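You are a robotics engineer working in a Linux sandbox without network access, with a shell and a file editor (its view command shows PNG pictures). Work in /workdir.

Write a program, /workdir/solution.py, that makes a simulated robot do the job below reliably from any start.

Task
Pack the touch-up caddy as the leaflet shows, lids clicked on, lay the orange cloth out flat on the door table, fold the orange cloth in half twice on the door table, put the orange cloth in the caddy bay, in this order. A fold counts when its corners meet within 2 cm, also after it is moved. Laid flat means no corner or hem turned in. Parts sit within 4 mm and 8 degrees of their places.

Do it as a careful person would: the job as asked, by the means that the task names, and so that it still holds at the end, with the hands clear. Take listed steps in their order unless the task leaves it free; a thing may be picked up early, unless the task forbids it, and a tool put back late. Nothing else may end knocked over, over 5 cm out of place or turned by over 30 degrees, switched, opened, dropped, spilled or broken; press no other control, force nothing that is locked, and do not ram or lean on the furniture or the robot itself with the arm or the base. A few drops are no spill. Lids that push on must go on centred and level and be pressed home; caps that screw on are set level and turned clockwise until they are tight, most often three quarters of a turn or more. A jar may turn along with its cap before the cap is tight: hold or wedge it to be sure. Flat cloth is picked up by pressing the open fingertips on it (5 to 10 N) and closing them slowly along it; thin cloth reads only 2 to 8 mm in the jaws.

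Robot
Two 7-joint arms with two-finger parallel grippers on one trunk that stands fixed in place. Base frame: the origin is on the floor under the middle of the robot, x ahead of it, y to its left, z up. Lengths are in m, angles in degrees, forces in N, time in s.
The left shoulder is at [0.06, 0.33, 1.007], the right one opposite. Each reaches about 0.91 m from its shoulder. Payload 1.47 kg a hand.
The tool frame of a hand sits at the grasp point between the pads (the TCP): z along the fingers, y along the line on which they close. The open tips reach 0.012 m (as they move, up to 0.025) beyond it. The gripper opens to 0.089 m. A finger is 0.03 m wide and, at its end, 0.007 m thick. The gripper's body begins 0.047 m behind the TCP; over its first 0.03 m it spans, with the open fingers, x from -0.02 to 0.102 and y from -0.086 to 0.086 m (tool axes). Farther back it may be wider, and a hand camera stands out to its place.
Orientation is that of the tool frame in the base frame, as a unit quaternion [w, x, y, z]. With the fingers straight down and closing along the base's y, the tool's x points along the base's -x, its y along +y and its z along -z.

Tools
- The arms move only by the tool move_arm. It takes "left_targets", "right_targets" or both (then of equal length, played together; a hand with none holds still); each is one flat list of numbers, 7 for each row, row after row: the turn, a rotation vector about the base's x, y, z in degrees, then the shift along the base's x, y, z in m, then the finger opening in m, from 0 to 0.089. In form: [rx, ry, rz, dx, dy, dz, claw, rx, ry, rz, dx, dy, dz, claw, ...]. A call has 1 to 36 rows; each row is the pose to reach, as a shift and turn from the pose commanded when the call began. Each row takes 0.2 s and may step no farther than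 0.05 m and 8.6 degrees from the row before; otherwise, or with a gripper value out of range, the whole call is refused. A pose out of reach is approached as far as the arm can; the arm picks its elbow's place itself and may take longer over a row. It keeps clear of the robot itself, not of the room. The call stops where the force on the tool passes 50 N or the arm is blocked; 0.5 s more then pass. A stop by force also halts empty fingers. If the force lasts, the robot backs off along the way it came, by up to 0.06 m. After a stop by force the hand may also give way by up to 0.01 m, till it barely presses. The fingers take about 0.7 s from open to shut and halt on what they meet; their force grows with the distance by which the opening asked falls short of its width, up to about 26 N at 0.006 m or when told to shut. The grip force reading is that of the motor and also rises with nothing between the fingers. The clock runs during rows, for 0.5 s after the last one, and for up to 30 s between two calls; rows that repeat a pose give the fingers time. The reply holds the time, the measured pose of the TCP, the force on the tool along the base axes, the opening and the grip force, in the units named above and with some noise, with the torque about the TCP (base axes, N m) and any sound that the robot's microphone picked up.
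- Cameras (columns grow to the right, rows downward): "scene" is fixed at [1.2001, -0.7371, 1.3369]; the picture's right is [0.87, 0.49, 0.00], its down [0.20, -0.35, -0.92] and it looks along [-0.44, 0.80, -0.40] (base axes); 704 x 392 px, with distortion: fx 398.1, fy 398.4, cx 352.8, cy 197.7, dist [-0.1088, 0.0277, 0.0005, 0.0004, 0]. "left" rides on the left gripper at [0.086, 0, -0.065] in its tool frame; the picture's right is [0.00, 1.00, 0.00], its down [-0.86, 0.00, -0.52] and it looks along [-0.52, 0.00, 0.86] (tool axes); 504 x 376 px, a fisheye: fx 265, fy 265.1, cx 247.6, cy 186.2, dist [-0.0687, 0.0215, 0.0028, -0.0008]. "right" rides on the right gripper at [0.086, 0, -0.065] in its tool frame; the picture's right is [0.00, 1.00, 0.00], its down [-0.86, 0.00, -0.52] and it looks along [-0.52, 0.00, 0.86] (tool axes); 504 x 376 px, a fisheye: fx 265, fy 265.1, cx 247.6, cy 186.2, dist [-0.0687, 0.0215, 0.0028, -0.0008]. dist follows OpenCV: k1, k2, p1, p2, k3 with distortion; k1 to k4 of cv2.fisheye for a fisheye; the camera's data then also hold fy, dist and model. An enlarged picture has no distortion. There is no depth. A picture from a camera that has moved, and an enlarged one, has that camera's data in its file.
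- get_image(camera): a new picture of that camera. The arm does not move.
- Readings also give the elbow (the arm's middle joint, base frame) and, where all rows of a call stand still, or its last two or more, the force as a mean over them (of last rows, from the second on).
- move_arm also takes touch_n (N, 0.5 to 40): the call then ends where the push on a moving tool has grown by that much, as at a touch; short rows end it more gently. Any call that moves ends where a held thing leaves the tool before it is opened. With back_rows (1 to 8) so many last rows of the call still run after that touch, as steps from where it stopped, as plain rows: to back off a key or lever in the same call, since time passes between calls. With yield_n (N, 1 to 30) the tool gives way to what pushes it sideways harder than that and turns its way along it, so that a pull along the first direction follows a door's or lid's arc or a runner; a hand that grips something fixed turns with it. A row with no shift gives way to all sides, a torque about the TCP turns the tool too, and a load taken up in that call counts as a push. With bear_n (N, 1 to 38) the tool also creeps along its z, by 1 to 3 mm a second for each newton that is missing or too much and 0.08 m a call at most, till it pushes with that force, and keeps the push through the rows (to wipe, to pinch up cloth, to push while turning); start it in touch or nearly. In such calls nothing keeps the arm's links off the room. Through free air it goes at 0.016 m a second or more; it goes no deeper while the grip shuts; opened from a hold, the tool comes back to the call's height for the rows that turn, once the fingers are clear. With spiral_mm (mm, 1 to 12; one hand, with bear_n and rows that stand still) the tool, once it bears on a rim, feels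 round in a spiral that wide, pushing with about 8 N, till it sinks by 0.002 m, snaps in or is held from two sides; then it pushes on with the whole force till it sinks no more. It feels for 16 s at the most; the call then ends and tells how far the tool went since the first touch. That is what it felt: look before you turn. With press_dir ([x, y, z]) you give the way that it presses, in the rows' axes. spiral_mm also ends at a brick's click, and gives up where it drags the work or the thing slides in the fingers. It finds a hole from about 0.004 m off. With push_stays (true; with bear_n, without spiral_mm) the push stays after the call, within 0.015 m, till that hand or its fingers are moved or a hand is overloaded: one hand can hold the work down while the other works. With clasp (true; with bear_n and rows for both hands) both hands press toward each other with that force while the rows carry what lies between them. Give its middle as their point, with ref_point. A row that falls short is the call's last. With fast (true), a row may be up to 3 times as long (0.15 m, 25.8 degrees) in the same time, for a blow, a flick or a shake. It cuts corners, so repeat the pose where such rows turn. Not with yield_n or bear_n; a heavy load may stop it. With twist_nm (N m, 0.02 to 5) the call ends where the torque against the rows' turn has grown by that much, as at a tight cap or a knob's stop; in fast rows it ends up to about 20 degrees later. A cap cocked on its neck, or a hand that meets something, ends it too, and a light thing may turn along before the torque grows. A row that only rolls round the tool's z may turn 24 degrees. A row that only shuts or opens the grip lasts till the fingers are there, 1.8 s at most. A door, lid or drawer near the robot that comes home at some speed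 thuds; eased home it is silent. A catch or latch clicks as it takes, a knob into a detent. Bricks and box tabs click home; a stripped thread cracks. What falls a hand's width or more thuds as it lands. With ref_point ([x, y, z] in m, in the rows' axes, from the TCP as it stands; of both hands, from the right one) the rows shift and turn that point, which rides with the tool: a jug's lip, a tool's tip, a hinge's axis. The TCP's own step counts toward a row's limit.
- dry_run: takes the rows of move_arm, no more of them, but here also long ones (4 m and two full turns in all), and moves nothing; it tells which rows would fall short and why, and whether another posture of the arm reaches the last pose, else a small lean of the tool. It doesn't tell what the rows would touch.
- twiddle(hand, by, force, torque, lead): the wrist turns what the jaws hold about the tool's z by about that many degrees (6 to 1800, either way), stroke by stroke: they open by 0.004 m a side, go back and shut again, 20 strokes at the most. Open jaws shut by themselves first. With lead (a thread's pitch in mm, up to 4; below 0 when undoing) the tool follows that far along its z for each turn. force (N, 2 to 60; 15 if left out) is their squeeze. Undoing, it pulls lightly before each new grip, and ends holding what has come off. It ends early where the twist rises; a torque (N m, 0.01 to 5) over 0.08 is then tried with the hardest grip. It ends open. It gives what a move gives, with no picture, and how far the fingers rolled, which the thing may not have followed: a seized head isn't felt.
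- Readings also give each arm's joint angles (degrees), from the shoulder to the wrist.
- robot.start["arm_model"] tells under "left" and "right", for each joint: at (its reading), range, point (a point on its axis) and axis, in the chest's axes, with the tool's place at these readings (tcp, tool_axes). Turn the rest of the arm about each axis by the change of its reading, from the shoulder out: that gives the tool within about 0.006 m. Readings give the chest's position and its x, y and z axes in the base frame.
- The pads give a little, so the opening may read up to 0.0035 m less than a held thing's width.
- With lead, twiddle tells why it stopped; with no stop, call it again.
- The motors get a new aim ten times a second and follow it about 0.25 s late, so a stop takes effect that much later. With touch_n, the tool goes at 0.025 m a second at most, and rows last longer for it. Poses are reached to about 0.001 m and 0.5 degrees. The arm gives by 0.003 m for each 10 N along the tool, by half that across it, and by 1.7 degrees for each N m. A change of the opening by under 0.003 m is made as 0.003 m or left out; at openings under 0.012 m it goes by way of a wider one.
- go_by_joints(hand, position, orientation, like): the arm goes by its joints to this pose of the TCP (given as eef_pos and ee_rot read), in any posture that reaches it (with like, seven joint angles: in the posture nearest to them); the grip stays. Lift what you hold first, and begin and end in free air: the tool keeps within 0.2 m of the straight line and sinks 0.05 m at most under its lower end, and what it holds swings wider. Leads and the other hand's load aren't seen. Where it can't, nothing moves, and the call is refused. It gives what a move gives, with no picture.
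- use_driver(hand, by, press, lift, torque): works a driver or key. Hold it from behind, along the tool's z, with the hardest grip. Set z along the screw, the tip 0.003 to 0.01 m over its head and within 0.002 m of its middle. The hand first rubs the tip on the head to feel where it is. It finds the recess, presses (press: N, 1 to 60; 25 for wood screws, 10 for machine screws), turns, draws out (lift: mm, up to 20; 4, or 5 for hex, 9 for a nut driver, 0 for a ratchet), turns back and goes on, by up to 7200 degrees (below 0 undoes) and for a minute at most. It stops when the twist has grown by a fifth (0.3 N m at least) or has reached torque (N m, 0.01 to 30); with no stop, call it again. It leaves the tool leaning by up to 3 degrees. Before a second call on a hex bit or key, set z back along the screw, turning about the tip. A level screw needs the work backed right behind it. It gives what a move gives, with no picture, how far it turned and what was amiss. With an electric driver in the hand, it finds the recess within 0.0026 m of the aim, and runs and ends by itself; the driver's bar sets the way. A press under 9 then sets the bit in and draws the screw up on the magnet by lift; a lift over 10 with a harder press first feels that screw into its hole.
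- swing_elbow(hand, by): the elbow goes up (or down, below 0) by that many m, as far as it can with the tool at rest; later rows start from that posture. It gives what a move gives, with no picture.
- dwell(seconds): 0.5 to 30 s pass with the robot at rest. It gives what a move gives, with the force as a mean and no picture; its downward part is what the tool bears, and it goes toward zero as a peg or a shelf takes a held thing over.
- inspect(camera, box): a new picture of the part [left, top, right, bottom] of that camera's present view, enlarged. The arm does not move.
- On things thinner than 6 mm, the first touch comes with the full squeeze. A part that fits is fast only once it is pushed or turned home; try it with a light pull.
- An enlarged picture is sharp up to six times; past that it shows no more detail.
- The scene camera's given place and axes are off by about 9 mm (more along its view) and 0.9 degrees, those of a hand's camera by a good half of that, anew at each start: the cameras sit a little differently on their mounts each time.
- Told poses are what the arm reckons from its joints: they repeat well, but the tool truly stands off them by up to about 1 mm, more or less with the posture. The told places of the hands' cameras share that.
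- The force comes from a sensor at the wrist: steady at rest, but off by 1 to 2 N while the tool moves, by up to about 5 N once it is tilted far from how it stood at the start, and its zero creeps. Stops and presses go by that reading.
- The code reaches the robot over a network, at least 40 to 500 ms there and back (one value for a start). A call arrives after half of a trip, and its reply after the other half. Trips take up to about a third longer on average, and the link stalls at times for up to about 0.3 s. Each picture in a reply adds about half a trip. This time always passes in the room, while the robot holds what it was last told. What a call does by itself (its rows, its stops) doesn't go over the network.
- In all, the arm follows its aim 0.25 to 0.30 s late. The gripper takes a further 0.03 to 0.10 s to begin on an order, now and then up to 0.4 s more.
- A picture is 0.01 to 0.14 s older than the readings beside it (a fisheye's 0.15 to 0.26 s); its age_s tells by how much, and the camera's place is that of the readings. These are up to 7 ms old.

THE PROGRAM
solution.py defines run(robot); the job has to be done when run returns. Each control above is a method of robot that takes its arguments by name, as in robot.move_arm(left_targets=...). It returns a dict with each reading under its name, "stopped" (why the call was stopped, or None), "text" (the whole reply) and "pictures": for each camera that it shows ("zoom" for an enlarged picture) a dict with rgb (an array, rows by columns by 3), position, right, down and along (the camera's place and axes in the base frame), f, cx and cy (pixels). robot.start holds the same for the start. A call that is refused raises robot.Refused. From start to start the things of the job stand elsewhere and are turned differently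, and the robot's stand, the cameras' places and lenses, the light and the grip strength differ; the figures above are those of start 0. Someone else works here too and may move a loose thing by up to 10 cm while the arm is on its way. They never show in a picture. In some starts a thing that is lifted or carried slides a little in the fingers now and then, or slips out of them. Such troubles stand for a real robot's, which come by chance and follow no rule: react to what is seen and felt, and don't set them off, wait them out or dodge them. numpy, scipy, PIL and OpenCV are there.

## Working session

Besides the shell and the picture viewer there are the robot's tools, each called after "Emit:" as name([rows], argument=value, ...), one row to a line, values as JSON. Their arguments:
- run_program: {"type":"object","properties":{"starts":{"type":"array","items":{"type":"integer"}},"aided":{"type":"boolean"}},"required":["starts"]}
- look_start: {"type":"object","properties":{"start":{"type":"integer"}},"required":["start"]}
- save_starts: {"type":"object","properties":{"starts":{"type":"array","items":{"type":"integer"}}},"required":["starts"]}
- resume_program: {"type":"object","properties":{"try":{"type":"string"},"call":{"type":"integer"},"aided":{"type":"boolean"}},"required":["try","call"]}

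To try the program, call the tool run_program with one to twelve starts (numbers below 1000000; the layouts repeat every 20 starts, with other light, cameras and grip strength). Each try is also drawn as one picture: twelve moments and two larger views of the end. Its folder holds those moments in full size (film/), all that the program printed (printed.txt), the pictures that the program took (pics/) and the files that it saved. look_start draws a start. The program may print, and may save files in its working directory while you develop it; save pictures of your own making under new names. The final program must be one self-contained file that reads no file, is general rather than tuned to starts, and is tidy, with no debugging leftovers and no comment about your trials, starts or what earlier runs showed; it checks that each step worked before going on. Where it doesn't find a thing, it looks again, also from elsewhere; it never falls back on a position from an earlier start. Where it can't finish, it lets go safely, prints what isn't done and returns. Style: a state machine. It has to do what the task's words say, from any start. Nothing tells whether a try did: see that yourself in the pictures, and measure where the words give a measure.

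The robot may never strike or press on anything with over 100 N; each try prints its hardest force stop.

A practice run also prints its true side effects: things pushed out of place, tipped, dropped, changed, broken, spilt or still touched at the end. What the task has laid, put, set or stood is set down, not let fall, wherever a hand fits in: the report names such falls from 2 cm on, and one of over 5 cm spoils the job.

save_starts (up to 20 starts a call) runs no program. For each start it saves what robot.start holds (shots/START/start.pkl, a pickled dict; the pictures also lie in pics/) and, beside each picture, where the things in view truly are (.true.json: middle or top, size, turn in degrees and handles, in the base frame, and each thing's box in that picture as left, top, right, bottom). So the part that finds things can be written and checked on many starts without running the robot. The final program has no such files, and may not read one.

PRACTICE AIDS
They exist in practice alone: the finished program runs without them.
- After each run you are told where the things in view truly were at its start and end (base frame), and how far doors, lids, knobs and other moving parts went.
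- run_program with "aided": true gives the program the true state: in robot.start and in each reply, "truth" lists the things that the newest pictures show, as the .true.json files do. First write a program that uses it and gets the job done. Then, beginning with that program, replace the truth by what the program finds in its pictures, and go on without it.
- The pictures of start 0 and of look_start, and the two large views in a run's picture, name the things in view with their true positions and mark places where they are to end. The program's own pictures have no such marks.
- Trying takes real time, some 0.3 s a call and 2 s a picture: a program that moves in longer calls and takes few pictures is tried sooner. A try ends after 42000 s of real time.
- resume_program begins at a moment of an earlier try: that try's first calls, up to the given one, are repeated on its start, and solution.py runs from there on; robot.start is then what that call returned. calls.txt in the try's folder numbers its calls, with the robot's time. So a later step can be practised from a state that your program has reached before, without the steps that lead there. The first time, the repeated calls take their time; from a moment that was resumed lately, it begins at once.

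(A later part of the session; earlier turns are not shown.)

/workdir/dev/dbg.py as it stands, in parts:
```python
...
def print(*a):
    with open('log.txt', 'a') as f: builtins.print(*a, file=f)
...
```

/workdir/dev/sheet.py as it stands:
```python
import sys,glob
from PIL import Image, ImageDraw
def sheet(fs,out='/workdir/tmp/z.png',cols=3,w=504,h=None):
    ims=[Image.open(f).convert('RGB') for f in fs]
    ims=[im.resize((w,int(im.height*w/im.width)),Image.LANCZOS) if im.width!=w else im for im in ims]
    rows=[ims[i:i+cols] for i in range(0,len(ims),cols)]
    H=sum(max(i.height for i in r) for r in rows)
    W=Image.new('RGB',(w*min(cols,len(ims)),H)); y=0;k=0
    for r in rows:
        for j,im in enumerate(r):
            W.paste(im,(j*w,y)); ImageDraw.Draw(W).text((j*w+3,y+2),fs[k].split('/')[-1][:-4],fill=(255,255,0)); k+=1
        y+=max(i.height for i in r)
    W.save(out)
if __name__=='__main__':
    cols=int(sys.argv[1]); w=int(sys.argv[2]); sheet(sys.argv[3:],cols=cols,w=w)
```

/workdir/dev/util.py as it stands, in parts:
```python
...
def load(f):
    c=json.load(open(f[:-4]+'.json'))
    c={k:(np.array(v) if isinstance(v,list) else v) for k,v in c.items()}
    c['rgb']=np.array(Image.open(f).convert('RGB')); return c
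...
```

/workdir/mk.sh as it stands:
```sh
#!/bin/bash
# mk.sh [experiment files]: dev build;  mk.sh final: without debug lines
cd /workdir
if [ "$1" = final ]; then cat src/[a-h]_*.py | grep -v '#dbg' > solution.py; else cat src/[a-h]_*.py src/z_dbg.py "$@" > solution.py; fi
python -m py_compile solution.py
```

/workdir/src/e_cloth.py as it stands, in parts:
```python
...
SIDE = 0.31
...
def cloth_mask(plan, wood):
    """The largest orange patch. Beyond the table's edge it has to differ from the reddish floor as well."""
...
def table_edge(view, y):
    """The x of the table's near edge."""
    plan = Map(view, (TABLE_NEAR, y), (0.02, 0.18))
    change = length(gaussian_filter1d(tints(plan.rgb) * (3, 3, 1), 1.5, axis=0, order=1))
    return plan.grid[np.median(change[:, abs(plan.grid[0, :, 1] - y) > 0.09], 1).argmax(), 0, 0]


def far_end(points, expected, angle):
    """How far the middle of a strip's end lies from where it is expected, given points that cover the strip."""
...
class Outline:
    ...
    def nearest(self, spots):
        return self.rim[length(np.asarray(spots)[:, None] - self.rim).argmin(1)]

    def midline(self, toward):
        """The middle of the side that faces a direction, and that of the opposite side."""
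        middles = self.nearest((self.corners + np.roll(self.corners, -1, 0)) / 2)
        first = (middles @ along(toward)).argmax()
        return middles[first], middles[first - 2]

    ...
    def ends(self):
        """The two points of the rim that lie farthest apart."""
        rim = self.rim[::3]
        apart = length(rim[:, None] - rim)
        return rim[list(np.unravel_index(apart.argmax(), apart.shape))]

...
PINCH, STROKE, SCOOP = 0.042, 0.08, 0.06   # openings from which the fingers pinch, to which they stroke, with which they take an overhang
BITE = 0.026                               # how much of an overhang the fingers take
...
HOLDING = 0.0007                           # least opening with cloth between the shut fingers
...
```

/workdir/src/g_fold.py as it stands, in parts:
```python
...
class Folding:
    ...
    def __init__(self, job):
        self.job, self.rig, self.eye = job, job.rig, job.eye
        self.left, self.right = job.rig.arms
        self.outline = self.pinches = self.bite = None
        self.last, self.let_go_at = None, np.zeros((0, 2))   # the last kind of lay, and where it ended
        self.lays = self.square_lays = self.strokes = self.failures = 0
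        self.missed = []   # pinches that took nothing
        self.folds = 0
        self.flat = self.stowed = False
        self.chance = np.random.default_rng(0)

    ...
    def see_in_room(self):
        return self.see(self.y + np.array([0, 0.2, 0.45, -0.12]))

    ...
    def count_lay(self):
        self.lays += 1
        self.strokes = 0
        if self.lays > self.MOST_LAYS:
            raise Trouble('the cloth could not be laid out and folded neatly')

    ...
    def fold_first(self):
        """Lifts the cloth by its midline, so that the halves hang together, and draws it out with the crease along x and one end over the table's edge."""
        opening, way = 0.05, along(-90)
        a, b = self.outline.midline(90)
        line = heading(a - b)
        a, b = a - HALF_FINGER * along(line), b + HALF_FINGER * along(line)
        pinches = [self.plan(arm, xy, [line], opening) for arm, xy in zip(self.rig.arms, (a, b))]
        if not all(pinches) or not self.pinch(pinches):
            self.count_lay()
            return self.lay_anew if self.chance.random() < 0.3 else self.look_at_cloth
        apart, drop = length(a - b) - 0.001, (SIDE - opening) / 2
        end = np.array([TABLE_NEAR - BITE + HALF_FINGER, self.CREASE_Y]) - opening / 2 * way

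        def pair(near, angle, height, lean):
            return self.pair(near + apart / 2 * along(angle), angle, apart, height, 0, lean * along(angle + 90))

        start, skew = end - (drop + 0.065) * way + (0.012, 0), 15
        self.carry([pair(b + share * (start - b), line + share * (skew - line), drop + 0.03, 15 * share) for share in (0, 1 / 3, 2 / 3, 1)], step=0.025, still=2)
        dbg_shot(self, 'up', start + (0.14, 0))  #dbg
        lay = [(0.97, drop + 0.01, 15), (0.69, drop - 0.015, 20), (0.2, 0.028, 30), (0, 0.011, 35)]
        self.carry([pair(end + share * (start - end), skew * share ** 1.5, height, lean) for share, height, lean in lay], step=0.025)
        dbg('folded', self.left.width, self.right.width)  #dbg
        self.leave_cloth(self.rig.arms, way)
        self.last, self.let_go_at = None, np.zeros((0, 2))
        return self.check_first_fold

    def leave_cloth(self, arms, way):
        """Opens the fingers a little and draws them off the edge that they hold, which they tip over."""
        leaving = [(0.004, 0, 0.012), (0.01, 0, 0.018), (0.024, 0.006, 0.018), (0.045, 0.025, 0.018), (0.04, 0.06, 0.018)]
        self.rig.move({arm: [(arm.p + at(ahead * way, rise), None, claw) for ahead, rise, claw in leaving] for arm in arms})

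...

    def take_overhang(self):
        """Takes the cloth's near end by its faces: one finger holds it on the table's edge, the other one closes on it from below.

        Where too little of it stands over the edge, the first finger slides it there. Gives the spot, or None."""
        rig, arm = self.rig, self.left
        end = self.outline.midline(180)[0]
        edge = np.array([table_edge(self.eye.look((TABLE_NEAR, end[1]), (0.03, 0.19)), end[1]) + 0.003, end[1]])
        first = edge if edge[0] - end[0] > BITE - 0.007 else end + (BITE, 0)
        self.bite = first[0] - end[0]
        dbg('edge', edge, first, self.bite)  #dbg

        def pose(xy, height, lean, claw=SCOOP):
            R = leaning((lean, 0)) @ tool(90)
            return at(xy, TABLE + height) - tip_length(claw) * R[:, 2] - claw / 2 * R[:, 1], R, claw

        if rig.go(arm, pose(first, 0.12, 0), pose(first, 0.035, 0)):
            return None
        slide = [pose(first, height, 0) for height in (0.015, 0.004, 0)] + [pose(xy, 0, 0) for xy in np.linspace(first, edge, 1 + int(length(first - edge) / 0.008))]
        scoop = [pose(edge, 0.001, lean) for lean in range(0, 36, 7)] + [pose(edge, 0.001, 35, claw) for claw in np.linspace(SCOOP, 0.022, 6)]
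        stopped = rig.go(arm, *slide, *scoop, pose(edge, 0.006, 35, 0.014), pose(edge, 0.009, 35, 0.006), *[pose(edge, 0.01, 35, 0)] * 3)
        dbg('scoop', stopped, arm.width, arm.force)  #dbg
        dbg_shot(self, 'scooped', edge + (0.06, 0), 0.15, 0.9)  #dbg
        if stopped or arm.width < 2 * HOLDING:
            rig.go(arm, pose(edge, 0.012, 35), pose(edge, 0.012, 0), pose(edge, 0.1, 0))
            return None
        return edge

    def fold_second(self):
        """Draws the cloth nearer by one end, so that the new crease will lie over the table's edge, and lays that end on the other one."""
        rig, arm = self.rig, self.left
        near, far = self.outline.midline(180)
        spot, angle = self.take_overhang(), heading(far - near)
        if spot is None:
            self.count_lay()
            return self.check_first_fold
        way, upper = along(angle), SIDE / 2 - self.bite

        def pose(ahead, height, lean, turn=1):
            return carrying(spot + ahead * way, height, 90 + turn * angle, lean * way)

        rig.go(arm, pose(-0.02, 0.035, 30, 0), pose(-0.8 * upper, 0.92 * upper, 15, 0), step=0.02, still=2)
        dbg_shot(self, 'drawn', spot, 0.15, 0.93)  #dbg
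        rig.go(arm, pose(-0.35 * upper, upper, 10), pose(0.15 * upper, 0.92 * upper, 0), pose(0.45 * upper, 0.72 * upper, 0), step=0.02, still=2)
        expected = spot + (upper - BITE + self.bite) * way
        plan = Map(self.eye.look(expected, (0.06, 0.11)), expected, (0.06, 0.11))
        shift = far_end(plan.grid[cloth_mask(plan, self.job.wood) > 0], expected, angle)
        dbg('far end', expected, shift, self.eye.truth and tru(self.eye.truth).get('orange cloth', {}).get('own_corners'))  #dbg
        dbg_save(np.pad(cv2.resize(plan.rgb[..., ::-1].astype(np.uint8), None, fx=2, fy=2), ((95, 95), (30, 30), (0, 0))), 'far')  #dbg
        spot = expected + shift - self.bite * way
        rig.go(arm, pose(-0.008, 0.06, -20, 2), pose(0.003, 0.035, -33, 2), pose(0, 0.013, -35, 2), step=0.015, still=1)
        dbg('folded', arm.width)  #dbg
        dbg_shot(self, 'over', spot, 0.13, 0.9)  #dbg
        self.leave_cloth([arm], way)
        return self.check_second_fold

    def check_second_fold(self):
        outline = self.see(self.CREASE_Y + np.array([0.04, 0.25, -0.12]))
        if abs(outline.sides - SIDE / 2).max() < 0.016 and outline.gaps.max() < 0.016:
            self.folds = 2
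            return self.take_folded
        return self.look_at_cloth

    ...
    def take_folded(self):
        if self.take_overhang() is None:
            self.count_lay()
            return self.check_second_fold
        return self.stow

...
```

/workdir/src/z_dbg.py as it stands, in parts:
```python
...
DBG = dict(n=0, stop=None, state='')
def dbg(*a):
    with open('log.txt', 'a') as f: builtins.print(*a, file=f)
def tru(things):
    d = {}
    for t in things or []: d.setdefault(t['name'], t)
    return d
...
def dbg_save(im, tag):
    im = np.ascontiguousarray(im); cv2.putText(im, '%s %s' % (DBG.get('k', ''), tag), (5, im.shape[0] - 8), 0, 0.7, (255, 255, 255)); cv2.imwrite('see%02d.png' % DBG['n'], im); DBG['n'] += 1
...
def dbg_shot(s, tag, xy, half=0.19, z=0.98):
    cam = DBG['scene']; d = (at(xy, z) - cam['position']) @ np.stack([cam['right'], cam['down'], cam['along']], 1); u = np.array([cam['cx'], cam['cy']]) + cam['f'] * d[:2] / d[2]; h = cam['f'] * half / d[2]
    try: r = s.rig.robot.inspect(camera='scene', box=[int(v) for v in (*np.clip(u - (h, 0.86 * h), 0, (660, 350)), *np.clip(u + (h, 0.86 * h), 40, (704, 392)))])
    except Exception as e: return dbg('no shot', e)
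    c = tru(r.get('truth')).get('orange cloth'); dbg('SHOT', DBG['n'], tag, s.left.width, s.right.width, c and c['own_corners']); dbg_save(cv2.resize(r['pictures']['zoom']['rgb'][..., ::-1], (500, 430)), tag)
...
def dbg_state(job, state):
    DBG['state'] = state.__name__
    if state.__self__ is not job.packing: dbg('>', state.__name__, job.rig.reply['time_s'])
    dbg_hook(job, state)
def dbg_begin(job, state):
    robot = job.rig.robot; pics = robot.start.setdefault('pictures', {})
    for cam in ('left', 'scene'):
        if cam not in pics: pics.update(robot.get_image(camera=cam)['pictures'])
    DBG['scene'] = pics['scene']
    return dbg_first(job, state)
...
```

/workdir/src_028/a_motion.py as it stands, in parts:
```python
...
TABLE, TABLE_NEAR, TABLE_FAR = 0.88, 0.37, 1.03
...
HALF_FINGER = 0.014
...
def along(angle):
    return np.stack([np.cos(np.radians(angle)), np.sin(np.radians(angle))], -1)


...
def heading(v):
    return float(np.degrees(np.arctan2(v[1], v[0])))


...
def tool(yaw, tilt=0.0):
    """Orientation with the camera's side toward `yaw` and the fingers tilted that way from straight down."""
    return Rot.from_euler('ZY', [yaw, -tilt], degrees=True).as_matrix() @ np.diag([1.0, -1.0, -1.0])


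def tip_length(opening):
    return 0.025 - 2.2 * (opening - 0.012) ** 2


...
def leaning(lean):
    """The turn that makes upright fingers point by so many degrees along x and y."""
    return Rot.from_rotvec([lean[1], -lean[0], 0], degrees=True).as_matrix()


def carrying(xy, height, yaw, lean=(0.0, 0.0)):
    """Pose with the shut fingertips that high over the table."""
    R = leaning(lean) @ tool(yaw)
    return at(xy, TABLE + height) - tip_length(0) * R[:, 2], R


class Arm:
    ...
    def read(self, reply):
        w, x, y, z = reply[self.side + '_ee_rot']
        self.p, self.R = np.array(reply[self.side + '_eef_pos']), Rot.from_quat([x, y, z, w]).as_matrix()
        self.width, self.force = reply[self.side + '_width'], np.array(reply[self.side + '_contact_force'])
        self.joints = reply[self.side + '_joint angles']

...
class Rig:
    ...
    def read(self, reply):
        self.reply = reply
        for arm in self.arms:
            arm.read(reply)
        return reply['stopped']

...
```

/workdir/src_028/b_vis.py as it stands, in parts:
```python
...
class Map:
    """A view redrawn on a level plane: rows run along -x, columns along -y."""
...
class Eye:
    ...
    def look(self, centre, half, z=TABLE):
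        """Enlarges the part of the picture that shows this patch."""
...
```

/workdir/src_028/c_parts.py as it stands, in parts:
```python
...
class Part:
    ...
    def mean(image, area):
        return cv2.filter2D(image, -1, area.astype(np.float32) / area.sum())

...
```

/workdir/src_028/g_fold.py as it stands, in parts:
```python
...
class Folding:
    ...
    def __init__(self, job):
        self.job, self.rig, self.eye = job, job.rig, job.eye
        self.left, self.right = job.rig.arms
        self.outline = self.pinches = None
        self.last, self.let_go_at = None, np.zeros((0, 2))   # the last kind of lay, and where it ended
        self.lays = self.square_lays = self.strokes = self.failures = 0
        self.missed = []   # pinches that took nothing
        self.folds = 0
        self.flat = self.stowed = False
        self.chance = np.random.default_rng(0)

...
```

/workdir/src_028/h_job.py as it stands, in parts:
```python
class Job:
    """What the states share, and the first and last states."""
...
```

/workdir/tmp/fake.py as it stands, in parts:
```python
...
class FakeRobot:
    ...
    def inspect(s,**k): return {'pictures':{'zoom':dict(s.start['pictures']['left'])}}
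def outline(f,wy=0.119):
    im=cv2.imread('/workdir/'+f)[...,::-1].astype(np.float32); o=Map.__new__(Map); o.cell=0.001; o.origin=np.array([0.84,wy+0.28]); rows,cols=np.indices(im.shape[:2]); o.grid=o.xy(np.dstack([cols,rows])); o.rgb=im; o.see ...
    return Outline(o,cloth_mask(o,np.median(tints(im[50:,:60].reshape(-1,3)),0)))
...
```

```bash
cd /workdir; for s in 22 30; do echo == $s; grep -E "^(SEE|taut|one hand|stroke|ERROR|  !move)" runs/030_start$s/log.txt | cut -c1-230; done; cat dev/rows.py
```

```text
== 22
SEE 0 find_heap None t 38.7 share 0.257 sides [177. 116. 202. 150.] gaps [25. 15.  7. 26.] 0.26 d [ 82.  97. 117.  81. 198. 190.] z [ 1.  4. 31. 12.]
one hand [0.791 0.282] 97 21 74.99999999999997
SEE 1 find_heap one hand t 62.8 share 0.428 sides [178. 296. 161. 384.] gaps [109.  20.  31.  24.] 0.42 d [177. 299. 156. 124. 118. 223.] z [1. 1. 1. 1.]
SEE 2 look_at_cloth one hand t 106.5 share 0.430 sides [178. 292. 169. 385.] gaps [108.  22.  33.  25.] 0.42 d [177. 299. 156. 124. 118. 223.] z [1. 1. 1. 1.]
one hand [0.54  0.487] 99 3 -15.0
SEE 3 look_at_cloth one hand t 131.7 share 0.428 sides [411. 158. 326. 145.] gaps [ 17. 104.  26.  15.] 0.43 d [140. 380. 224. 256.  84. 192.] z [8. 2. 1. 1.]
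taut diagonal True 0.334 0.0029 0.0021
SEE 4 look_at_cloth diagonal t 155.0 share 0.468 sides [433. 281. 199. 185.] gaps [ 15.  15. 126.  17.] 0.47 d [180. 405. 270. 259. 112. 285.] z [1. 3. 8. 1.]
taut hem False 0.224 0.0021 0.0021
SEE 5 look_at_cloth hem t 183.2 share 0.852 sides [334. 318. 241. 260.] gaps [21.  2.  3.  4.] 0.83 d [242. 416. 287. 312. 400. 316.] z [10.  2.  1.  1.]
taut square False 0.257 0.0021 0.0016
SEE 6 look_at_cloth square t 212.4 share 0.858 sides [320. 317. 216. 305.] gaps [11.  2.  0.  7.] 0.83 d [168. 322. 295. 311. 425. 312.] z [3. 2. 1. 1.]
taut square False 0.224 0.0021 0.0029
SEE 7 look_at_cloth square t 237.6 share 0.770 sides [332. 245. 217. 301.] gaps [15.  4. 21.  7.] 0.75 d [152. 325. 297. 189. 311. 315.] z [2. 1. 1. 1.]
taut square False 0.215 0.0021 0.0031
SEE 8 look_at_cloth square t 264.4 share 0.726 sides [333. 232. 212. 288.] gaps [16.  3.  1. 21.] 0.7 d [125. 321. 273. 216. 291. 295.] z [3. 2. 1. 1.]
taut square False 0.185 0.0021 0.0023
SEE 9 look_at_cloth square t 290.6 share 0.727 sides [331. 226. 220. 292.] gaps [12.  3.  9. 16.] 0.71 d [130. 326. 291. 212. 303. 308.] z [5. 2. 1. 1.]
one hand [0.446 0.126] 104 8 -90.0
SEE 10 look_at_cloth one hand t 316.7 share 0.446 sides [257. 376. 152. 141.] gaps [15. 40. 15.  0.] 0.44 d [100. 303. 262. 205. 183. 197.] z [7. 2. 7. 8.]
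taut diagonal True 0.385 0.0023 0.0075
SEE 11 look_at_cloth diagonal t 342.9 share 0.474 sides [413. 230. 257. 196.] gaps [ 15.  15. 134.  15.] 0.48 d [263. 381. 296. 265.  45. 237.] z [18. 26. 11. 11.]
taut hem False 0.192 0.0023 0.0021
SEE 12 look_at_cloth hem t 369.7 share 0.491 sides [426. 213. 213. 270.] gaps [ 19. 138.   0.  17.] 0.5 d [271. 377. 257. 276.  65. 216.] z [ 3. 14. 12.  1.]
taut diagonal True 0.338 0.0021 0.0021
SEE 13 look_at_cloth diagonal t 392.9 share 0.445 sides [229. 398. 180. 241.] gaps [ 15.  19. 110.   2.] 0.45 d [241. 371. 272. 244.  69. 179.] z [10. 18.  5.  1.]
taut hem False 0.158 0.0029 0.0029
SEE 14 look_at_cloth hem t 419.3 share 0.376 sides [393. 196. 393. 196.] gaps [ 15. 148. 128.  17.] 0.39 d [236. 370. 194. 291.  84. 232.] z [ 1. 11.  8.  1.]
== 30
SEE 0 find_heap None t 38.4 share 0.284 sides [183. 111. 233. 158.] gaps [14. 15. 19. 26.] 0.28 d [101. 123. 127.  78. 225. 219.] z [ 1.  3. 36.  1.]
one hand [0.658 0.291] 113 12 90.0
SEE 1 find_heap one hand t 64.1 share 0.664 sides [281. 226. 341. 252.] gaps [48. 15. 41. 27.] 0.65 d [170. 110. 261. 192. 399. 210.] z [4. 3. 1. 1.]
SEE 2 look_at_cloth one hand t 92.6 share 0.664 sides [288. 234. 339. 248.] gaps [58. 15. 38. 22.] 0.65 d [170. 110. 261. 192. 399. 210.] z [4. 3. 1. 1.]
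one hand [0.473 0.425] 107 8 45.0
SEE 3 look_at_cloth one hand t 118.1 share 0.567 sides [198. 388. 200. 262.] gaps [35. 39. 19. 48.] 0.56 d [243.  82. 133. 253. 368. 128.] z [1. 1. 1. 1.]
taut diagonal True 0.316 0.0019 0.0019
SEE 4 look_at_cloth diagonal t 141.9 share 0.507 sides [306. 282. 299. 273.] gaps [193.  15.   1.  22.] 0.5 d [251.  53. 250. 302. 379. 261.] z [1. 1. 2. 2.]
taut hem False 0.241 0.0019 0.0019
SEE 5 look_at_cloth hem t 167.0 share 1.001 sides [317. 314. 307. 306.] gaps [27.  4.  4.  3.] 0.98 d [307. 440. 290. 308. 402. 288.] z [ 9.  1.  1. 16.]
stroke left [0.416 0.267] 0.026938594020624082 47.25644605327153 0.0
SEE 6 look_at_cloth hem t 182.4 share 1.005 sides [315. 316. 306. 305.] gaps [22.  1.  3.  4.] 0.98 d [310. 438. 293. 305. 407. 288.] z [ 9.  1.  1. 14.]
taut square False 0.209 0.0019 0.0019
SEE 7 look_at_cloth square t 208.1 share 0.985 sides [319. 320. 308. 297.] gaps [25.  5. 34.  4.] 0.97 d [284. 441. 293. 237. 328. 289.] z [10.  1.  1. 14.]
stroke left [0.416 0.256] 0.025363459234570757 46.525116686864635 0.0
stroke right [ 0.734 -0.039] 0.03379501829153978 47.71372710398498 6.0
SEE 8 look_at_cloth square t 233.1 share 1.016 sides [314. 314. 311. 310.] gaps [22.  2.  4.  3.] 0.99 d [308. 441. 291. 311. 406. 289.] z [ 9.  1.  1. 15.]
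taut square False 0.227 0.0019 0.0019
SEE 9 look_at_cloth square t 259.5 share 0.988 sides [316. 318. 303. 304.] gaps [25.  3. 30.  4.] 0.95 d [292. 437. 292. 271. 368. 287.] z [ 9.  1.  1. 15.]
stroke left [0.416 0.265] 0.025367834915191734 46.33225469472535 0.0
stroke right [ 0.732 -0.036] 0.030496465886430044 46.35841569012473 6.0
SEE 10 look_at_cloth square t 284.6 share 1.008 sides [311. 314. 311. 309.] gaps [13.  3. 19.  6.] 0.98 d [309. 436. 303. 287. 412. 302.] z [ 9.  1.  1. 21.]
taut square False 0.208 0.0026 0.0019
SEE 11 look_at_cloth square t 309.9 share 0.915 sides [297. 284. 315. 281.] gaps [ 2. 16.  5. 15.] 0.89 d [312. 401. 303. 289. 406. 242.] z [ 7.  4.  4. 21.]
stroke right [ 0.421 -0.037] 0.015649606935699237 -49.428286337301586 0.0
  !move 312.8 {'right': array([-0., -3., 72.])} ['right hand out of reach, approached as far as the arm can: row 8 (row 8: the arm would meet the other arm; short by 0.004 m and 1.0 degrees)']
stroke left [0.729 0.232] 0.015 -48.12973598152669 0.0
SEE 12 look_at_cloth square t 329.4 share 0.930 sides [282. 313. 282. 314.] gaps [17.  5. 15.  1.] 0.9 d [307. 401. 302. 298. 409. 242.] z [ 7.  4.  3. 22.]
taut square False 0.218 0.0019 0.0019
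SEE 13 look_at_cloth square t 356.1 share 1.026 sides [313. 318. 314. 308.] gaps [ 4. 15.  5.  3.] 1.0 d [306. 441. 296. 315. 419. 299.] z [4. 4. 1. 8.]
stroke right [ 0.735 -0.044] 0.01540958614840427 44.817389887917784 8.0
SEE 14 look_at_cloth square t 370.6 share 1.028 sides [310. 312. 318. 316.] gaps [ 2.  3. 14.  4.] 1.0 d [309. 438. 296. 312. 422. 300.] z [5. 4. 1. 8.]
one hand [ 0.482 -0.102] 98 5 0.0
SEE 15 look_at_cloth one hand t 394.0 share 0.458 sides [257. 137. 438. 203.] gaps [16. 31. 38. 43.] 0.45 d [198. 401. 196. 295. 150. 206.] z [ 9.  1. 12.  1.]
taut diagonal False 0.349 0.0026 0.0019
SEE 16 look_at_cloth diagonal t 422.2 share 0.436 sides [264. 231. 200. 426.] gaps [ 13. 134.  22.  15.] 0.44 d [249. 428. 279. 282.  34. 261.] z [3. 2. 1. 9.]
  !move 430.3 {'left': array([-0.,  0.,  0.]), 'right': array([ 0.,  0., -0.])} ['row 16 (left hand): the held thing left the tool; the commanded pose is now the measured one']
SEE 17 look_at_cloth None t 437.9 share 0.441 sides [257. 222. 206. 400.] gaps [ 15. 126.  21.  15.] 0.44 d [225. 398. 257. 280.  36. 259.] z [15.  2.  1.  9.]
taut diagonal False 0.333 0.0019 0.0032
SEE 18 look_at_cloth diagonal t 464.0 share 0.449 sides [200. 433. 200. 433.] gaps [145. 138.  27.  18.] 0.46 d [257. 437. 277. 268.  21. 263.] z [3. 4. 1. 9.]
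taut hem True 0.223 0.0026 0.0019
SEE 19 look_at_cloth hem t 489.8 share 0.472 sides [260. 213. 420. 227.] gaps [148.  15.  15.  15.] 0.48 d [276. 433. 296. 291.  20. 285.] z [4. 5. 1. 8.]
import sys,glob,cv2,numpy as np
run,w,sl=sys.argv[1],int(sys.argv[2]),sys.argv[3]; h=int(w*0.86); rows=[]
for s in sys.argv[4:]:
    fs=eval('sorted(glob.glob("runs/%s_start%s/see*.png"))[%s]'%(run,s,sl)); ims=[cv2.resize(cv2.imread(f),(w,h),interpolation=cv2.INTER_AREA) for f in fs]
    for i,f in zip(ims,fs): cv2.putText(i,s+'.'+f[-6:-4],(2,12),0,0.45,(0,255,255))
    rows.append(np.hstack(ims) if ims else np.zeros((h,w,3),np.uint8))
W=max(r.shape[1] for r in rows); cv2.imwrite('tmp/z.png',np.vstack([np.pad(r,((0,0),(0,W-r.shape[1]),(0,0))) for r in rows]))
```

```bash
cd /workdir; cp -r src src_030; python - <<'E'
import re
s=open('src/g_fold.py').read()
a=s.index("    def take_overhang(self):"); b=s.index("    def check_second_fold(self):")
new='''    def take_overhang(self, ends):
        """Takes the cloth's near end by its faces, at one spot for each arm. Gives where the hands then are, or None.

        One finger presses on the cloth and slides it over the table's edge, the other one closes on it from below."""
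        y = np.mean([end[1] for end in ends.values()])
        edge = table_edge(self.eye.look((TABLE_NEAR, y), (0.03, 0.19)), y) + 0.003
        dbg('edge', edge, list(ends.values()))  #dbg

        def move(steps):
            def pose(arm, slid, height, lean, claw):
                R = leaning((lean, 0)) @ tool(90 if arm is self.left else -90)
                x = slid * edge + (1 - slid) * max(ends[arm][0] + BITE, edge)
                return np.array([x, ends[arm][1], TABLE + height]) - tip_length(claw) * R[:, 2] - claw / 2 * np.sign(R[0, 1]) * R[:, 1], R, claw

            return self.rig.move({arm: [pose(arm, *step) for step in steps] for arm in ends})

        if move([(0, 0.12, 0, SCOOP), (0, 0.035, 0, SCOOP)]):
            return None
        far = max(end[0] for end in ends.values()) + BITE - edge
        slide = [(0, 0.015), (0, 0.004), (0, -0.001)] + [(slid, -0.001) for slid in np.linspace(0, 1, 2 + int(abs(far) / 0.008))]
        scoop = [(0.001, lean, SCOOP) for lean in range(0, 36, 7)] + [(0.001, 35, claw) for claw in np.linspace(SCOOP, 0.022, 6)]
        scoop += [(0.006, 35, 0.014), (0.009, 35, 0.006)] + [(0.01, 35, 0)] * 3
        stopped = move([(*step, 0, SCOOP) for step in slide]); dbg_near(self, 'slid')  #dbg
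        slide = []  #dbg
        stopped = move([(*step, 0, SCOOP) for step in slide] + [(1, *step) for step in scoop])
        dbg('scoop', stopped, [(arm.width, arm.force) for arm in ends])  #dbg
        dbg_near(self, 'scooped')  #dbg
        if stopped or min(arm.width for arm in ends) < 2 * HOLDING:
            move([(1, 0.012, 35, SCOOP), (1, 0.012, 0, SCOOP), (1, 0.1, 0, SCOOP)])
            return None
        return np.array([(edge, end[1]) for end in ends.values()])

    def fold_second(self):
        """Takes one end of the cloth by its corners, draws the cloth nearer, and lays that end on the other one."""
        near, far = self.outline.midline(180)
        angle, upper = heading(far - near), SIDE / 2 - BITE
        way, lanes = along(angle), np.outer((1, -1), (SIDE / 4 - HALF_FINGER - 0.002) * along(angle + 90))
        spots = self.take_overhang(dict(zip(self.rig.arms, self.outline.nearest(near + lanes))))
        if spots is None:
            self.count_lay()
            return self.check_first_fold

        def carry(origins, steps, **options):
            self.carry([{arm: carrying(xy + ahead * way, height, yaw + angle, lean * way) for arm, xy, yaw in zip(self.rig.arms, origins, (90, -90))}
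                        for ahead, height, lean in steps], **options)

        crease = spots.mean(0) + 0.015 * way
        carry(spots, [(-0.02, 0.035, 30)], step=0.02)
        carry(crease + lanes, [(-0.55 * upper, 0.92 * upper, 15)], step=0.02, still=2)
        dbg_shot(self, 'drawn', crease, 0.15, 0.93)  #dbg
        carry(crease + lanes, [(-0.25 * upper, 0.98 * upper, 10), (0.15 * upper, 0.92 * upper, 0), (0.45 * upper, 0.72 * upper, 0)], step=0.02, still=2)
        expected = crease + SIDE / 2 * way
        plan = Map(self.eye.look(expected, (0.06, 0.11)), expected, (0.06, 0.11))
        shift = far_end(plan.grid[cloth_mask(plan, self.job.wood) > 0], expected, angle)
        dbg('far end', expected, shift, self.eye.truth and tru(self.eye.truth).get('orange cloth', {}).get('own_corners'))  #dbg
        dbg_save(np.pad(cv2.resize(plan.rgb[..., ::-1].astype(np.uint8), None, fx=2, fy=2), ((95, 95), (30, 30), (0, 0))), 'far')  #dbg
        carry(expected + shift - BITE * way + lanes, [(-0.008, 0.06, -20), (0.003, 0.035, -33), (0, 0.013, -35)], step=0.015, still=1)
        dbg('folded', self.left.width, self.right.width)  #dbg
        dbg_shot(self, 'over', expected, 0.13, 0.9)  #dbg
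        self.leave_cloth(self.rig.arms, way)
        return self.check_second_fold

'''
s=s[:a]+new+s[b:]
s=s.replace("end = np.array([TABLE_NEAR - BITE + HALF_FINGER, self.CREASE_Y]) - opening / 2 * way","end = np.array([TABLE_NEAR + 0.01 + HALF_FINGER, self.CREASE_Y]) - opening / 2 * way")
s=s.replace("and draws it out with the crease along x and one end over the table's edge.","and draws it out with the crease along x and one end at the table's edge.")
s=s.replace("if self.take_overhang() is None:","if self.take_overhang({self.left: self.outline.midline(180)[0]}) is None:")
s=s.replace("SIDE / 2 - self.bite\n        way, floor","SIDE / 2 - BITE\n        way, floor").replace("self.outline = self.pinches = self.bite = None","self.outline = self.pinches = None")
open('src/g_fold.py','w').write(s)
s=open('src/z_dbg.py').read()
s+='''def dbg_near(s, tag):
    ims = []
    for arm in s.rig.arms:
        r = s.rig.robot.inspect(camera=arm.side, box=[98, 80, 398, 304]); ims.append(cv2.resize(r['pictures']['zoom']['rgb'][..., ::-1], (288, 215)))
        if arm is s.left: c = tru(r.get('truth')).get('orange cloth')
    dbg('NEAR', DBG['n'], tag, c and c['own_corners']); dbg_save(np.pad(np.vstack(ims), ((0, 0), (106, 106), (0, 0))), tag)
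'''
open('src/z_dbg.py','w').write(s)
E
grep -n "self.bite" src/*.py; grep -h "^edge" runs/028*/log.txt runs/030*/log.txt | head; sed -n 1,42p runs/030_start23/log.txt | cut -c1-200; grep -n -B3 -A6 "136.0 s" runs/030_start23/calls.txt
```

```text
edge [0.372 0.037] [0.444 0.037]
edge [0.374 0.081] [0.448 0.081]
edge [0.373 0.086] [0.435 0.086]
edge [ 0.374 -0.012] [ 0.438 -0.012]
edge [ 0.372 -0.014] [ 0.44  -0.014]
edge [0.374 0.086] [0.441 0.086]
edge [0.374 0.064] [0.444 0.064]
edge [0.375 0.166] [0.382 0.166] 0.026000000000000023
edge [0.375 0.166] [0.386 0.166] 0.026000000000000023
> get_ready 0.0
rack [0.655 0.68  0.157] [-0.006 -0.006 -0.003 -0.012  0.001  0.004] 1.0055999999999998
   rack [-0.023  0.13  -0.008] 1.0
loose [('lid', 'black', [0.529, 0.747, 0.0]), ('lid', 'black', [0.531, 0.613, 0.0]), ('lid', 'black', [0.531, 0.679, 0.0]), ('jar', 'white', [0.473, 0.745, 0.0]), ('jar', 'sage', [0.471, 0.611, 0.0]),
> note_place 32.3
stand [0.474 0.072 0.5  ] 0.71 ([0.47, 0.07, 1.013], 90.0)
> find_heap 38.5
SEE 0 find_heap None t 41.4 share 0.312 sides [181. 169. 233. 140.] gaps [15. 29. 15. 29.] 0.32 d [102. 136. 138.  89. 236. 233.] z [1. 2. 7. 1.]
> park 41.4
> check 41.4
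stand [0.474 0.072 0.   ] 0.87 ([0.47, 0.07, 1.013], 90.0)
> slide 44.8
gusset 0.0029
> check 64.2
stand [0.92  0.087 1.   ] 0.88 None
> look_at_cloth 65.8
  elbow left [-12.2, -16.5, 37.0, 89.4, -1.2, 80.1, 25.5]
  -> [21.2, -12.6, 11.8, 89.3, -11.5, 80.9, 32.7]
SEE 1 look_at_cloth None t 71.6 share 0.306 sides [177. 171. 226. 116.] gaps [12. 31. 15. 15.] 0.32 d [102. 136. 138.  89. 236. 233.] z [1. 2. 7. 1.]
> lay_anew 71.6
pinch None [([0.651, 0.345], -20, 0, 0.002)]
one hand [0.638 0.311] 107 10 0.0
> look_at_cloth 93.3
SEE 2 look_at_cloth one hand t 96.1 share 0.736 sides [348. 321. 354. 307.] gaps [  4.  71. 122.  54.] 0.72 d [217. 168. 212. 317. 428. 245.] z [1. 1. 1. 1.]
> lay_from_both_hands 96.1
pinch None [([0.598, 0.251], -36, 0, 0.002), ([0.449, 0.048], -36, 0, 0.002)]
taut hem True 0.223 0.002 0.002
> look_at_cloth 118.6
SEE 3 look_at_cloth hem t 121.1 share 1.021 sides [310. 312. 315. 314.] gaps [4. 4. 8. 3.] 0.99 d [301. 436. 310. 314. 438. 310.] z [10.  1.  1.  2.]
> stroke_corners 121.1
stroke right [ 0.697 -0.05 ] 0.007886948224071192 45.640462448005906 0.0
> look_at_cloth 134.0
SEE 4 look_at_cloth hem t 136.0 share 1.026 sides [312. 312. 315. 314.] gaps [3. 4. 3. 2.] 1.0 d [307. 436. 312. 309. 443. 314.] z [10.  1.  1.  2.]
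> fold_first 136.0
pinch None [([0.566, 0.218], 91, 0, 0.002), ([0.57, -0.067], 91, 0, 0.002)]
SHOT 5 up 0.002 0.002 [[0.656, 0.379, 0.899], [0.656, 0.388, 0.902], [0.353, 0.309, 0.9], [0.354, 0.3, 0.899]]
folded 0.002 0.002
> check_first_fold 163.9
SEE 6 check_first_fold None t 166.9 share 0.473 sides [287. 156. 289. 157.] gaps [2. 2. 3. 4.] 0.48 d [  4. 306. 297. 308. 300.  15.] z [  1.   4. -17. -28.]
> look_at_cloth 166.9
SEE 7 look_at_cloth None t 168.8 share 0.474 sides [287. 156. 288. 157.] gaps [2. 3. 3. 3.] 0.48 d [  4. 306. 297. 308. 300.  15.] z [  1.   4. -17. -28.]
> lay_from_both_hands 168.8
57-57 130.0 s move_arm
58-58 131.4 s move_arm
59-59 134.0 s move_arm
60:60 136.0 s move_arm
61-61 136.3 s inspect
62-62 136.6 s inspect
63-63 140.5 s move_arm
64-64 151.3 s move_arm
65-65 157.9 s move_arm
66-66 158.2 s inspect
```

```bash
cd /workdir; python - <<'E'
import pickle
print(pickle.load(open('runs/030_start23/outlines.pkl','rb'))['wood'])
E
cat > dev/x12.py <<'E'
import traceback, time
FIRST = 'look_at_cloth'
def run(robot):
    t0 = time.time(); job = Job(robot); dbg_begin(job, None); F = job.folding; S = job.standing
    job.rack = np.array([0.655, 0.68, 0.157]); job.eye.mount = np.array([-0.006, -0.006, -0.003, -0.012, 0.001, 0.004]); job.wood = np.array(WOOD)
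    S.home = np.array([0.474, 0.072, 0.5]); S.pose = np.array([0.92, 0.087, 1.0])
    F.see_in_room() if FIRST == 'look_at_cloth' else None
    state = getattr(F, FIRST); seen = 0
    while state:
        try:
            dbg_state(job, state); name = state.__name__
            if name in ('bring_back', 'lay_anew', 'lay_from_both_hands', STOP): break
            if name == 'look_at_cloth' and seen: break
            seen = 1
            if name == 'stow': job.rack = np.array([0.68, 0.27, 0.0])
            state = state()
        except Exception as e:
            dbg('ERROR', traceback.format_exc()[-900:]); break
    dbg('END', job.rig.reply['time_s'], time.time() - t0)
STOP = 'take_folded'
E
python - <<'E' >> dev/x12.py
import pickle
print('WOOD =', [float(v) for v in pickle.load(open('/workdir/runs/030_start23/outlines.pkl','rb'))['wood']])
E
./mk.sh dev/x12.py
```

```text
[0.21501398 0.29826403 4.804461  ]
```

Emit:
resume_program(try="030_start23", call=60, aided=true)

```text
start 23: the program ran to its end; ended at 207 s after 38 calls; force stops 0; side effects: none; picture: runs/031_start23/film.png
truly, at the start (base frame, m): white touch-up jar middle [0.47, 0.748, 0.906], turned 90.0 degrees; white wax stick middle [0.59, 0.68, 0.892], turned 90.0 degrees; sage touch-up jar middle [0.47, 0.612, 0.906], turned 90.0 degrees; sage wax stick middle [0.59, 0.748, 0.892], turned 90.0 degrees; walnut touch-up jar middle [0.47, 0.68, 0.906], turned 90.0 degrees; walnut wax stick middle [0.59, 0.612, 0.892], turned 90.0 degrees; stain marker middle [0.5, 0.646, 0.921], turned 90.0 degrees; jar lid middle [0.53, 0.612, 0.891], turned 90.0 degrees; jar lid middle [0.53, 0.68, 0.891], turned 90.0 degrees; jar lid middle [0.53, 0.748, 0.891], turned 90.0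 degrees; orange cloth middle [0.733, 0.427, 0.899], its own corners [[0.759, 0.375, 0.881], [0.823, 0.455, 0.882], [0.754, 0.511, 0.887], [0.638, 0.309, 0.881]], 32% lying open; door table top [0.7, 0.5, 0.88], turned 90.0 degrees; caddy bay top [0.53, 0.68, 0.885], turned 90.0 degrees; leaflet middle [0.47, 0.07, 1.013], turned 90.0 degrees; teal t-shirt middle [0.556, -0.252, 0.918], its own corners (two of the hem, then the upper outer ends) [[0.637, -0.264, 0.882], [0.548, -0.279, 0.881], [0.537, -0.152, 0.881], [0.61, -0.327, 0.882]], the middle of its top edge [0.468, -0.192, 0.882], 16% lying open
truly, at the end (base frame, m): white touch-up jar middle [0.47, 0.748, 0.906], turned 90.0 degrees; white wax stick middle [0.59, 0.68, 0.892], turned 90.0 degrees; sage touch-up jar middle [0.47, 0.612, 0.906], turned 90.0 degrees; sage wax stick middle [0.59, 0.748, 0.892], turned 90.0 degrees; walnut touch-up jar middle [0.47, 0.68, 0.906], turned 90.0 degrees; walnut wax stick middle [0.59, 0.612, 0.892], turned 90.0 degrees; stain marker middle [0.5, 0.646, 0.921], turned 90.0 degrees; jar lid middle [0.53, 0.612, 0.891], turned 90.0 degrees; jar lid middle [0.53, 0.68, 0.891], turned 90.0 degrees; jar lid middle [0.53, 0.748, 0.891], turned 90.0 degrees; orange cloth middle [0.49, 0.168, 0.883], its own corners [[0.567, 0.235, 0.881], [0.57, 0.236, 0.882], [0.577, 0.233, 0.881], [0.566, 0.232, 0.884]], 26% lying open; door table top [0.7, 0.5, 0.88], turned 90.0 degrees; caddy bay top [0.53, 0.68, 0.885], turned 90.0 degrees; teal t-shirt middle [0.556, -0.252, 0.918], its own corners (two of the hem, then the upper outer ends) [[0.637, -0.264, 0.882], [0.548, -0.279, 0.881], [0.537, -0.152, 0.881], [0.61, -0.327, 0.882]], the middle of its top edge [0.468, -0.192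, 0.882], 16% lying open
```

```bash
cd /workdir; cat runs/031_start23/log.txt | cut -c1-250; python dev/sheet.py 4 450 runs/031_start23/see*.png
```

```text
SEE 0  None t 138.0 share 1.023 sides [313. 311. 313. 314.] gaps [3. 4. 3. 2.] 1.0 d [307. 436. 312. 309. 443. 314.] z [10.  1.  1.  2.]
> look_at_cloth 138.0
SEE 1 look_at_cloth None t 140.0 share 1.022 sides [313. 311. 313. 314.] gaps [4. 4. 3. 2.] 1.0 d [307. 436. 312. 309. 443. 314.] z [10.  1.  1.  2.]
> fold_first 140.0
pinch None [([0.566, 0.218], 91, 0, 0.002), ([0.571, -0.066], 91, 0, 0.002)]
SHOT 2 up 0.002 0.002 [[0.694, 0.373, 0.901], [0.693, 0.383, 0.9], [0.389, 0.306, 0.9], [0.39, 0.304, 0.899]]
folded 0.002 0.002
> check_first_fold 164.6
SEE 3 check_first_fold None t 168.2 share 0.516 sides [318. 157. 313. 155.] gaps [5. 2. 2. 4.] 0.5 d [  4. 312. 315. 315. 318.   3.] z [1. 4. 1. 1.]
> fold_second 168.2
edge 0.373 [array([0.373, 0.226]), array([0.376, 0.103])]
NEAR 4 slid [[0.668, 0.235, 0.881], [0.671, 0.236, 0.885], [0.356, 0.24, 0.886], [0.356, 0.24, 0.872]]
scoop None [(0.002, array([1.1, 0.1, 0.8])), (0.002, array([ 0.1,  0.4, -0.1]))]
NEAR 5 scooped [[0.658, 0.235, 0.881], [0.66, 0.236, 0.885], [0.362, 0.241, 0.898], [0.363, 0.238, 0.895]]
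SHOT 6 drawn 0.002 0.002 [[0.56, 0.238, 0.881], [0.562, 0.24, 0.885], [0.314, 0.241, 1.012], [0.314, 0.238, 1.01]]
far end [0.543 0.166] [ 0.019 -0.004] [[0.56, 0.238, 0.881], [0.562, 0.24, 0.885], [0.446, 0.242, 0.987], [0.446, 0.239, 0.985]]
folded 0.002 0.002
SHOT 8 over 0.002 0.002 [[0.567, 0.235, 0.881], [0.57, 0.236, 0.882], [0.543, 0.239, 0.902], [0.542, 0.236, 0.903]]
> check_second_fold 197.5
  elbow left [77.2, -16.1, -32.3, 89.0, -26.3, 85.3, 42.2]
  -> [31.4, -13.1, 2.7, 90.0, -13.5, 81.3, 33.6]
  elbow right [77.1, -61.1, -30.8, 127.2, -51.5, 88.2, 48.6]
  -> [33.4, -46.2, -14.4, 130.9, -22.8, 66.4, 25.2]
SEE 9 check_second_fold None t 205.8 share 0.266 sides [159. 160. 157. 159.] gaps [2. 2. 4. 1.] 0.26 d [ 3. 10.  4.  8.  6. 11.] z [1. 2. 1. 4.]
> take_folded 205.8
END 205.8 787.1985006332397
```

View /workdir/tmp/z.png

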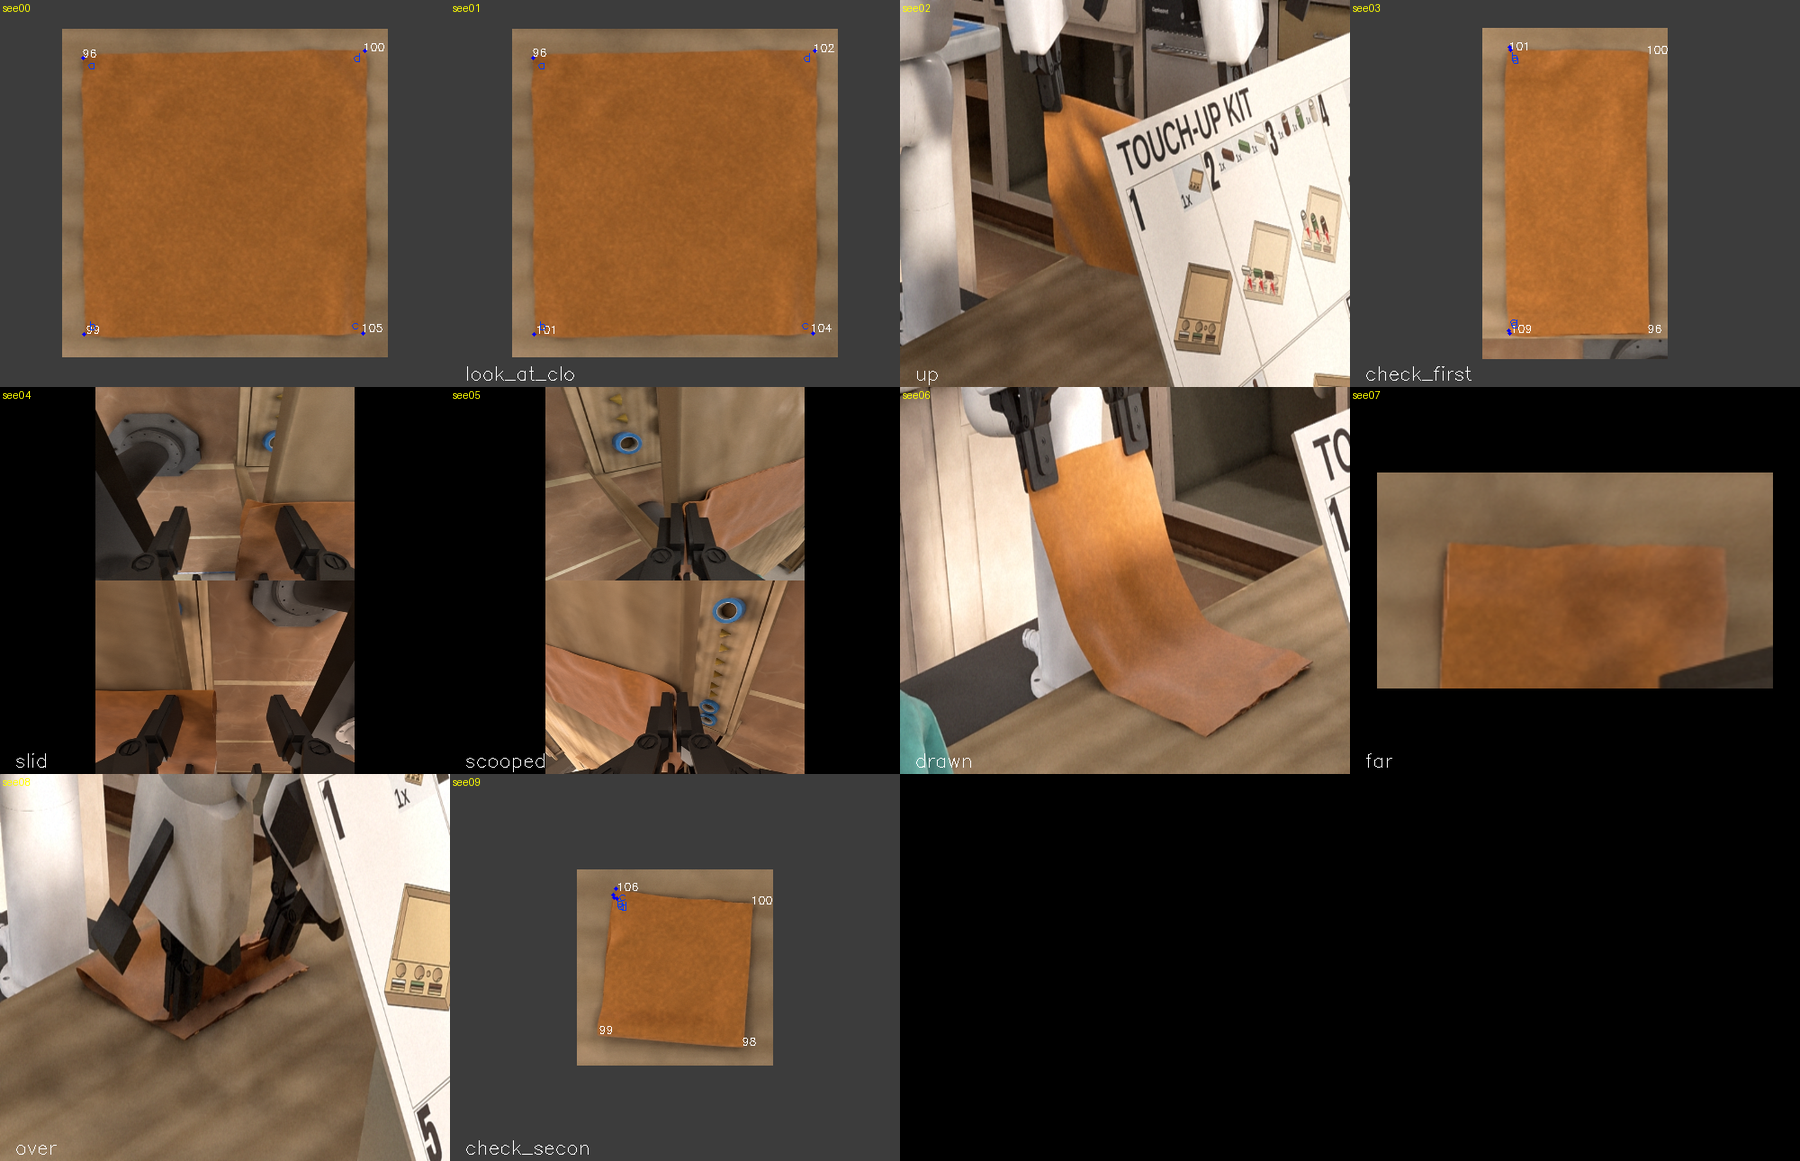

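```bash
cd /workdir; python dev/sheet.py 8 250 runs/030_start22/see*.png runs/030_start30/see*.png
```

```text
(no output)
```

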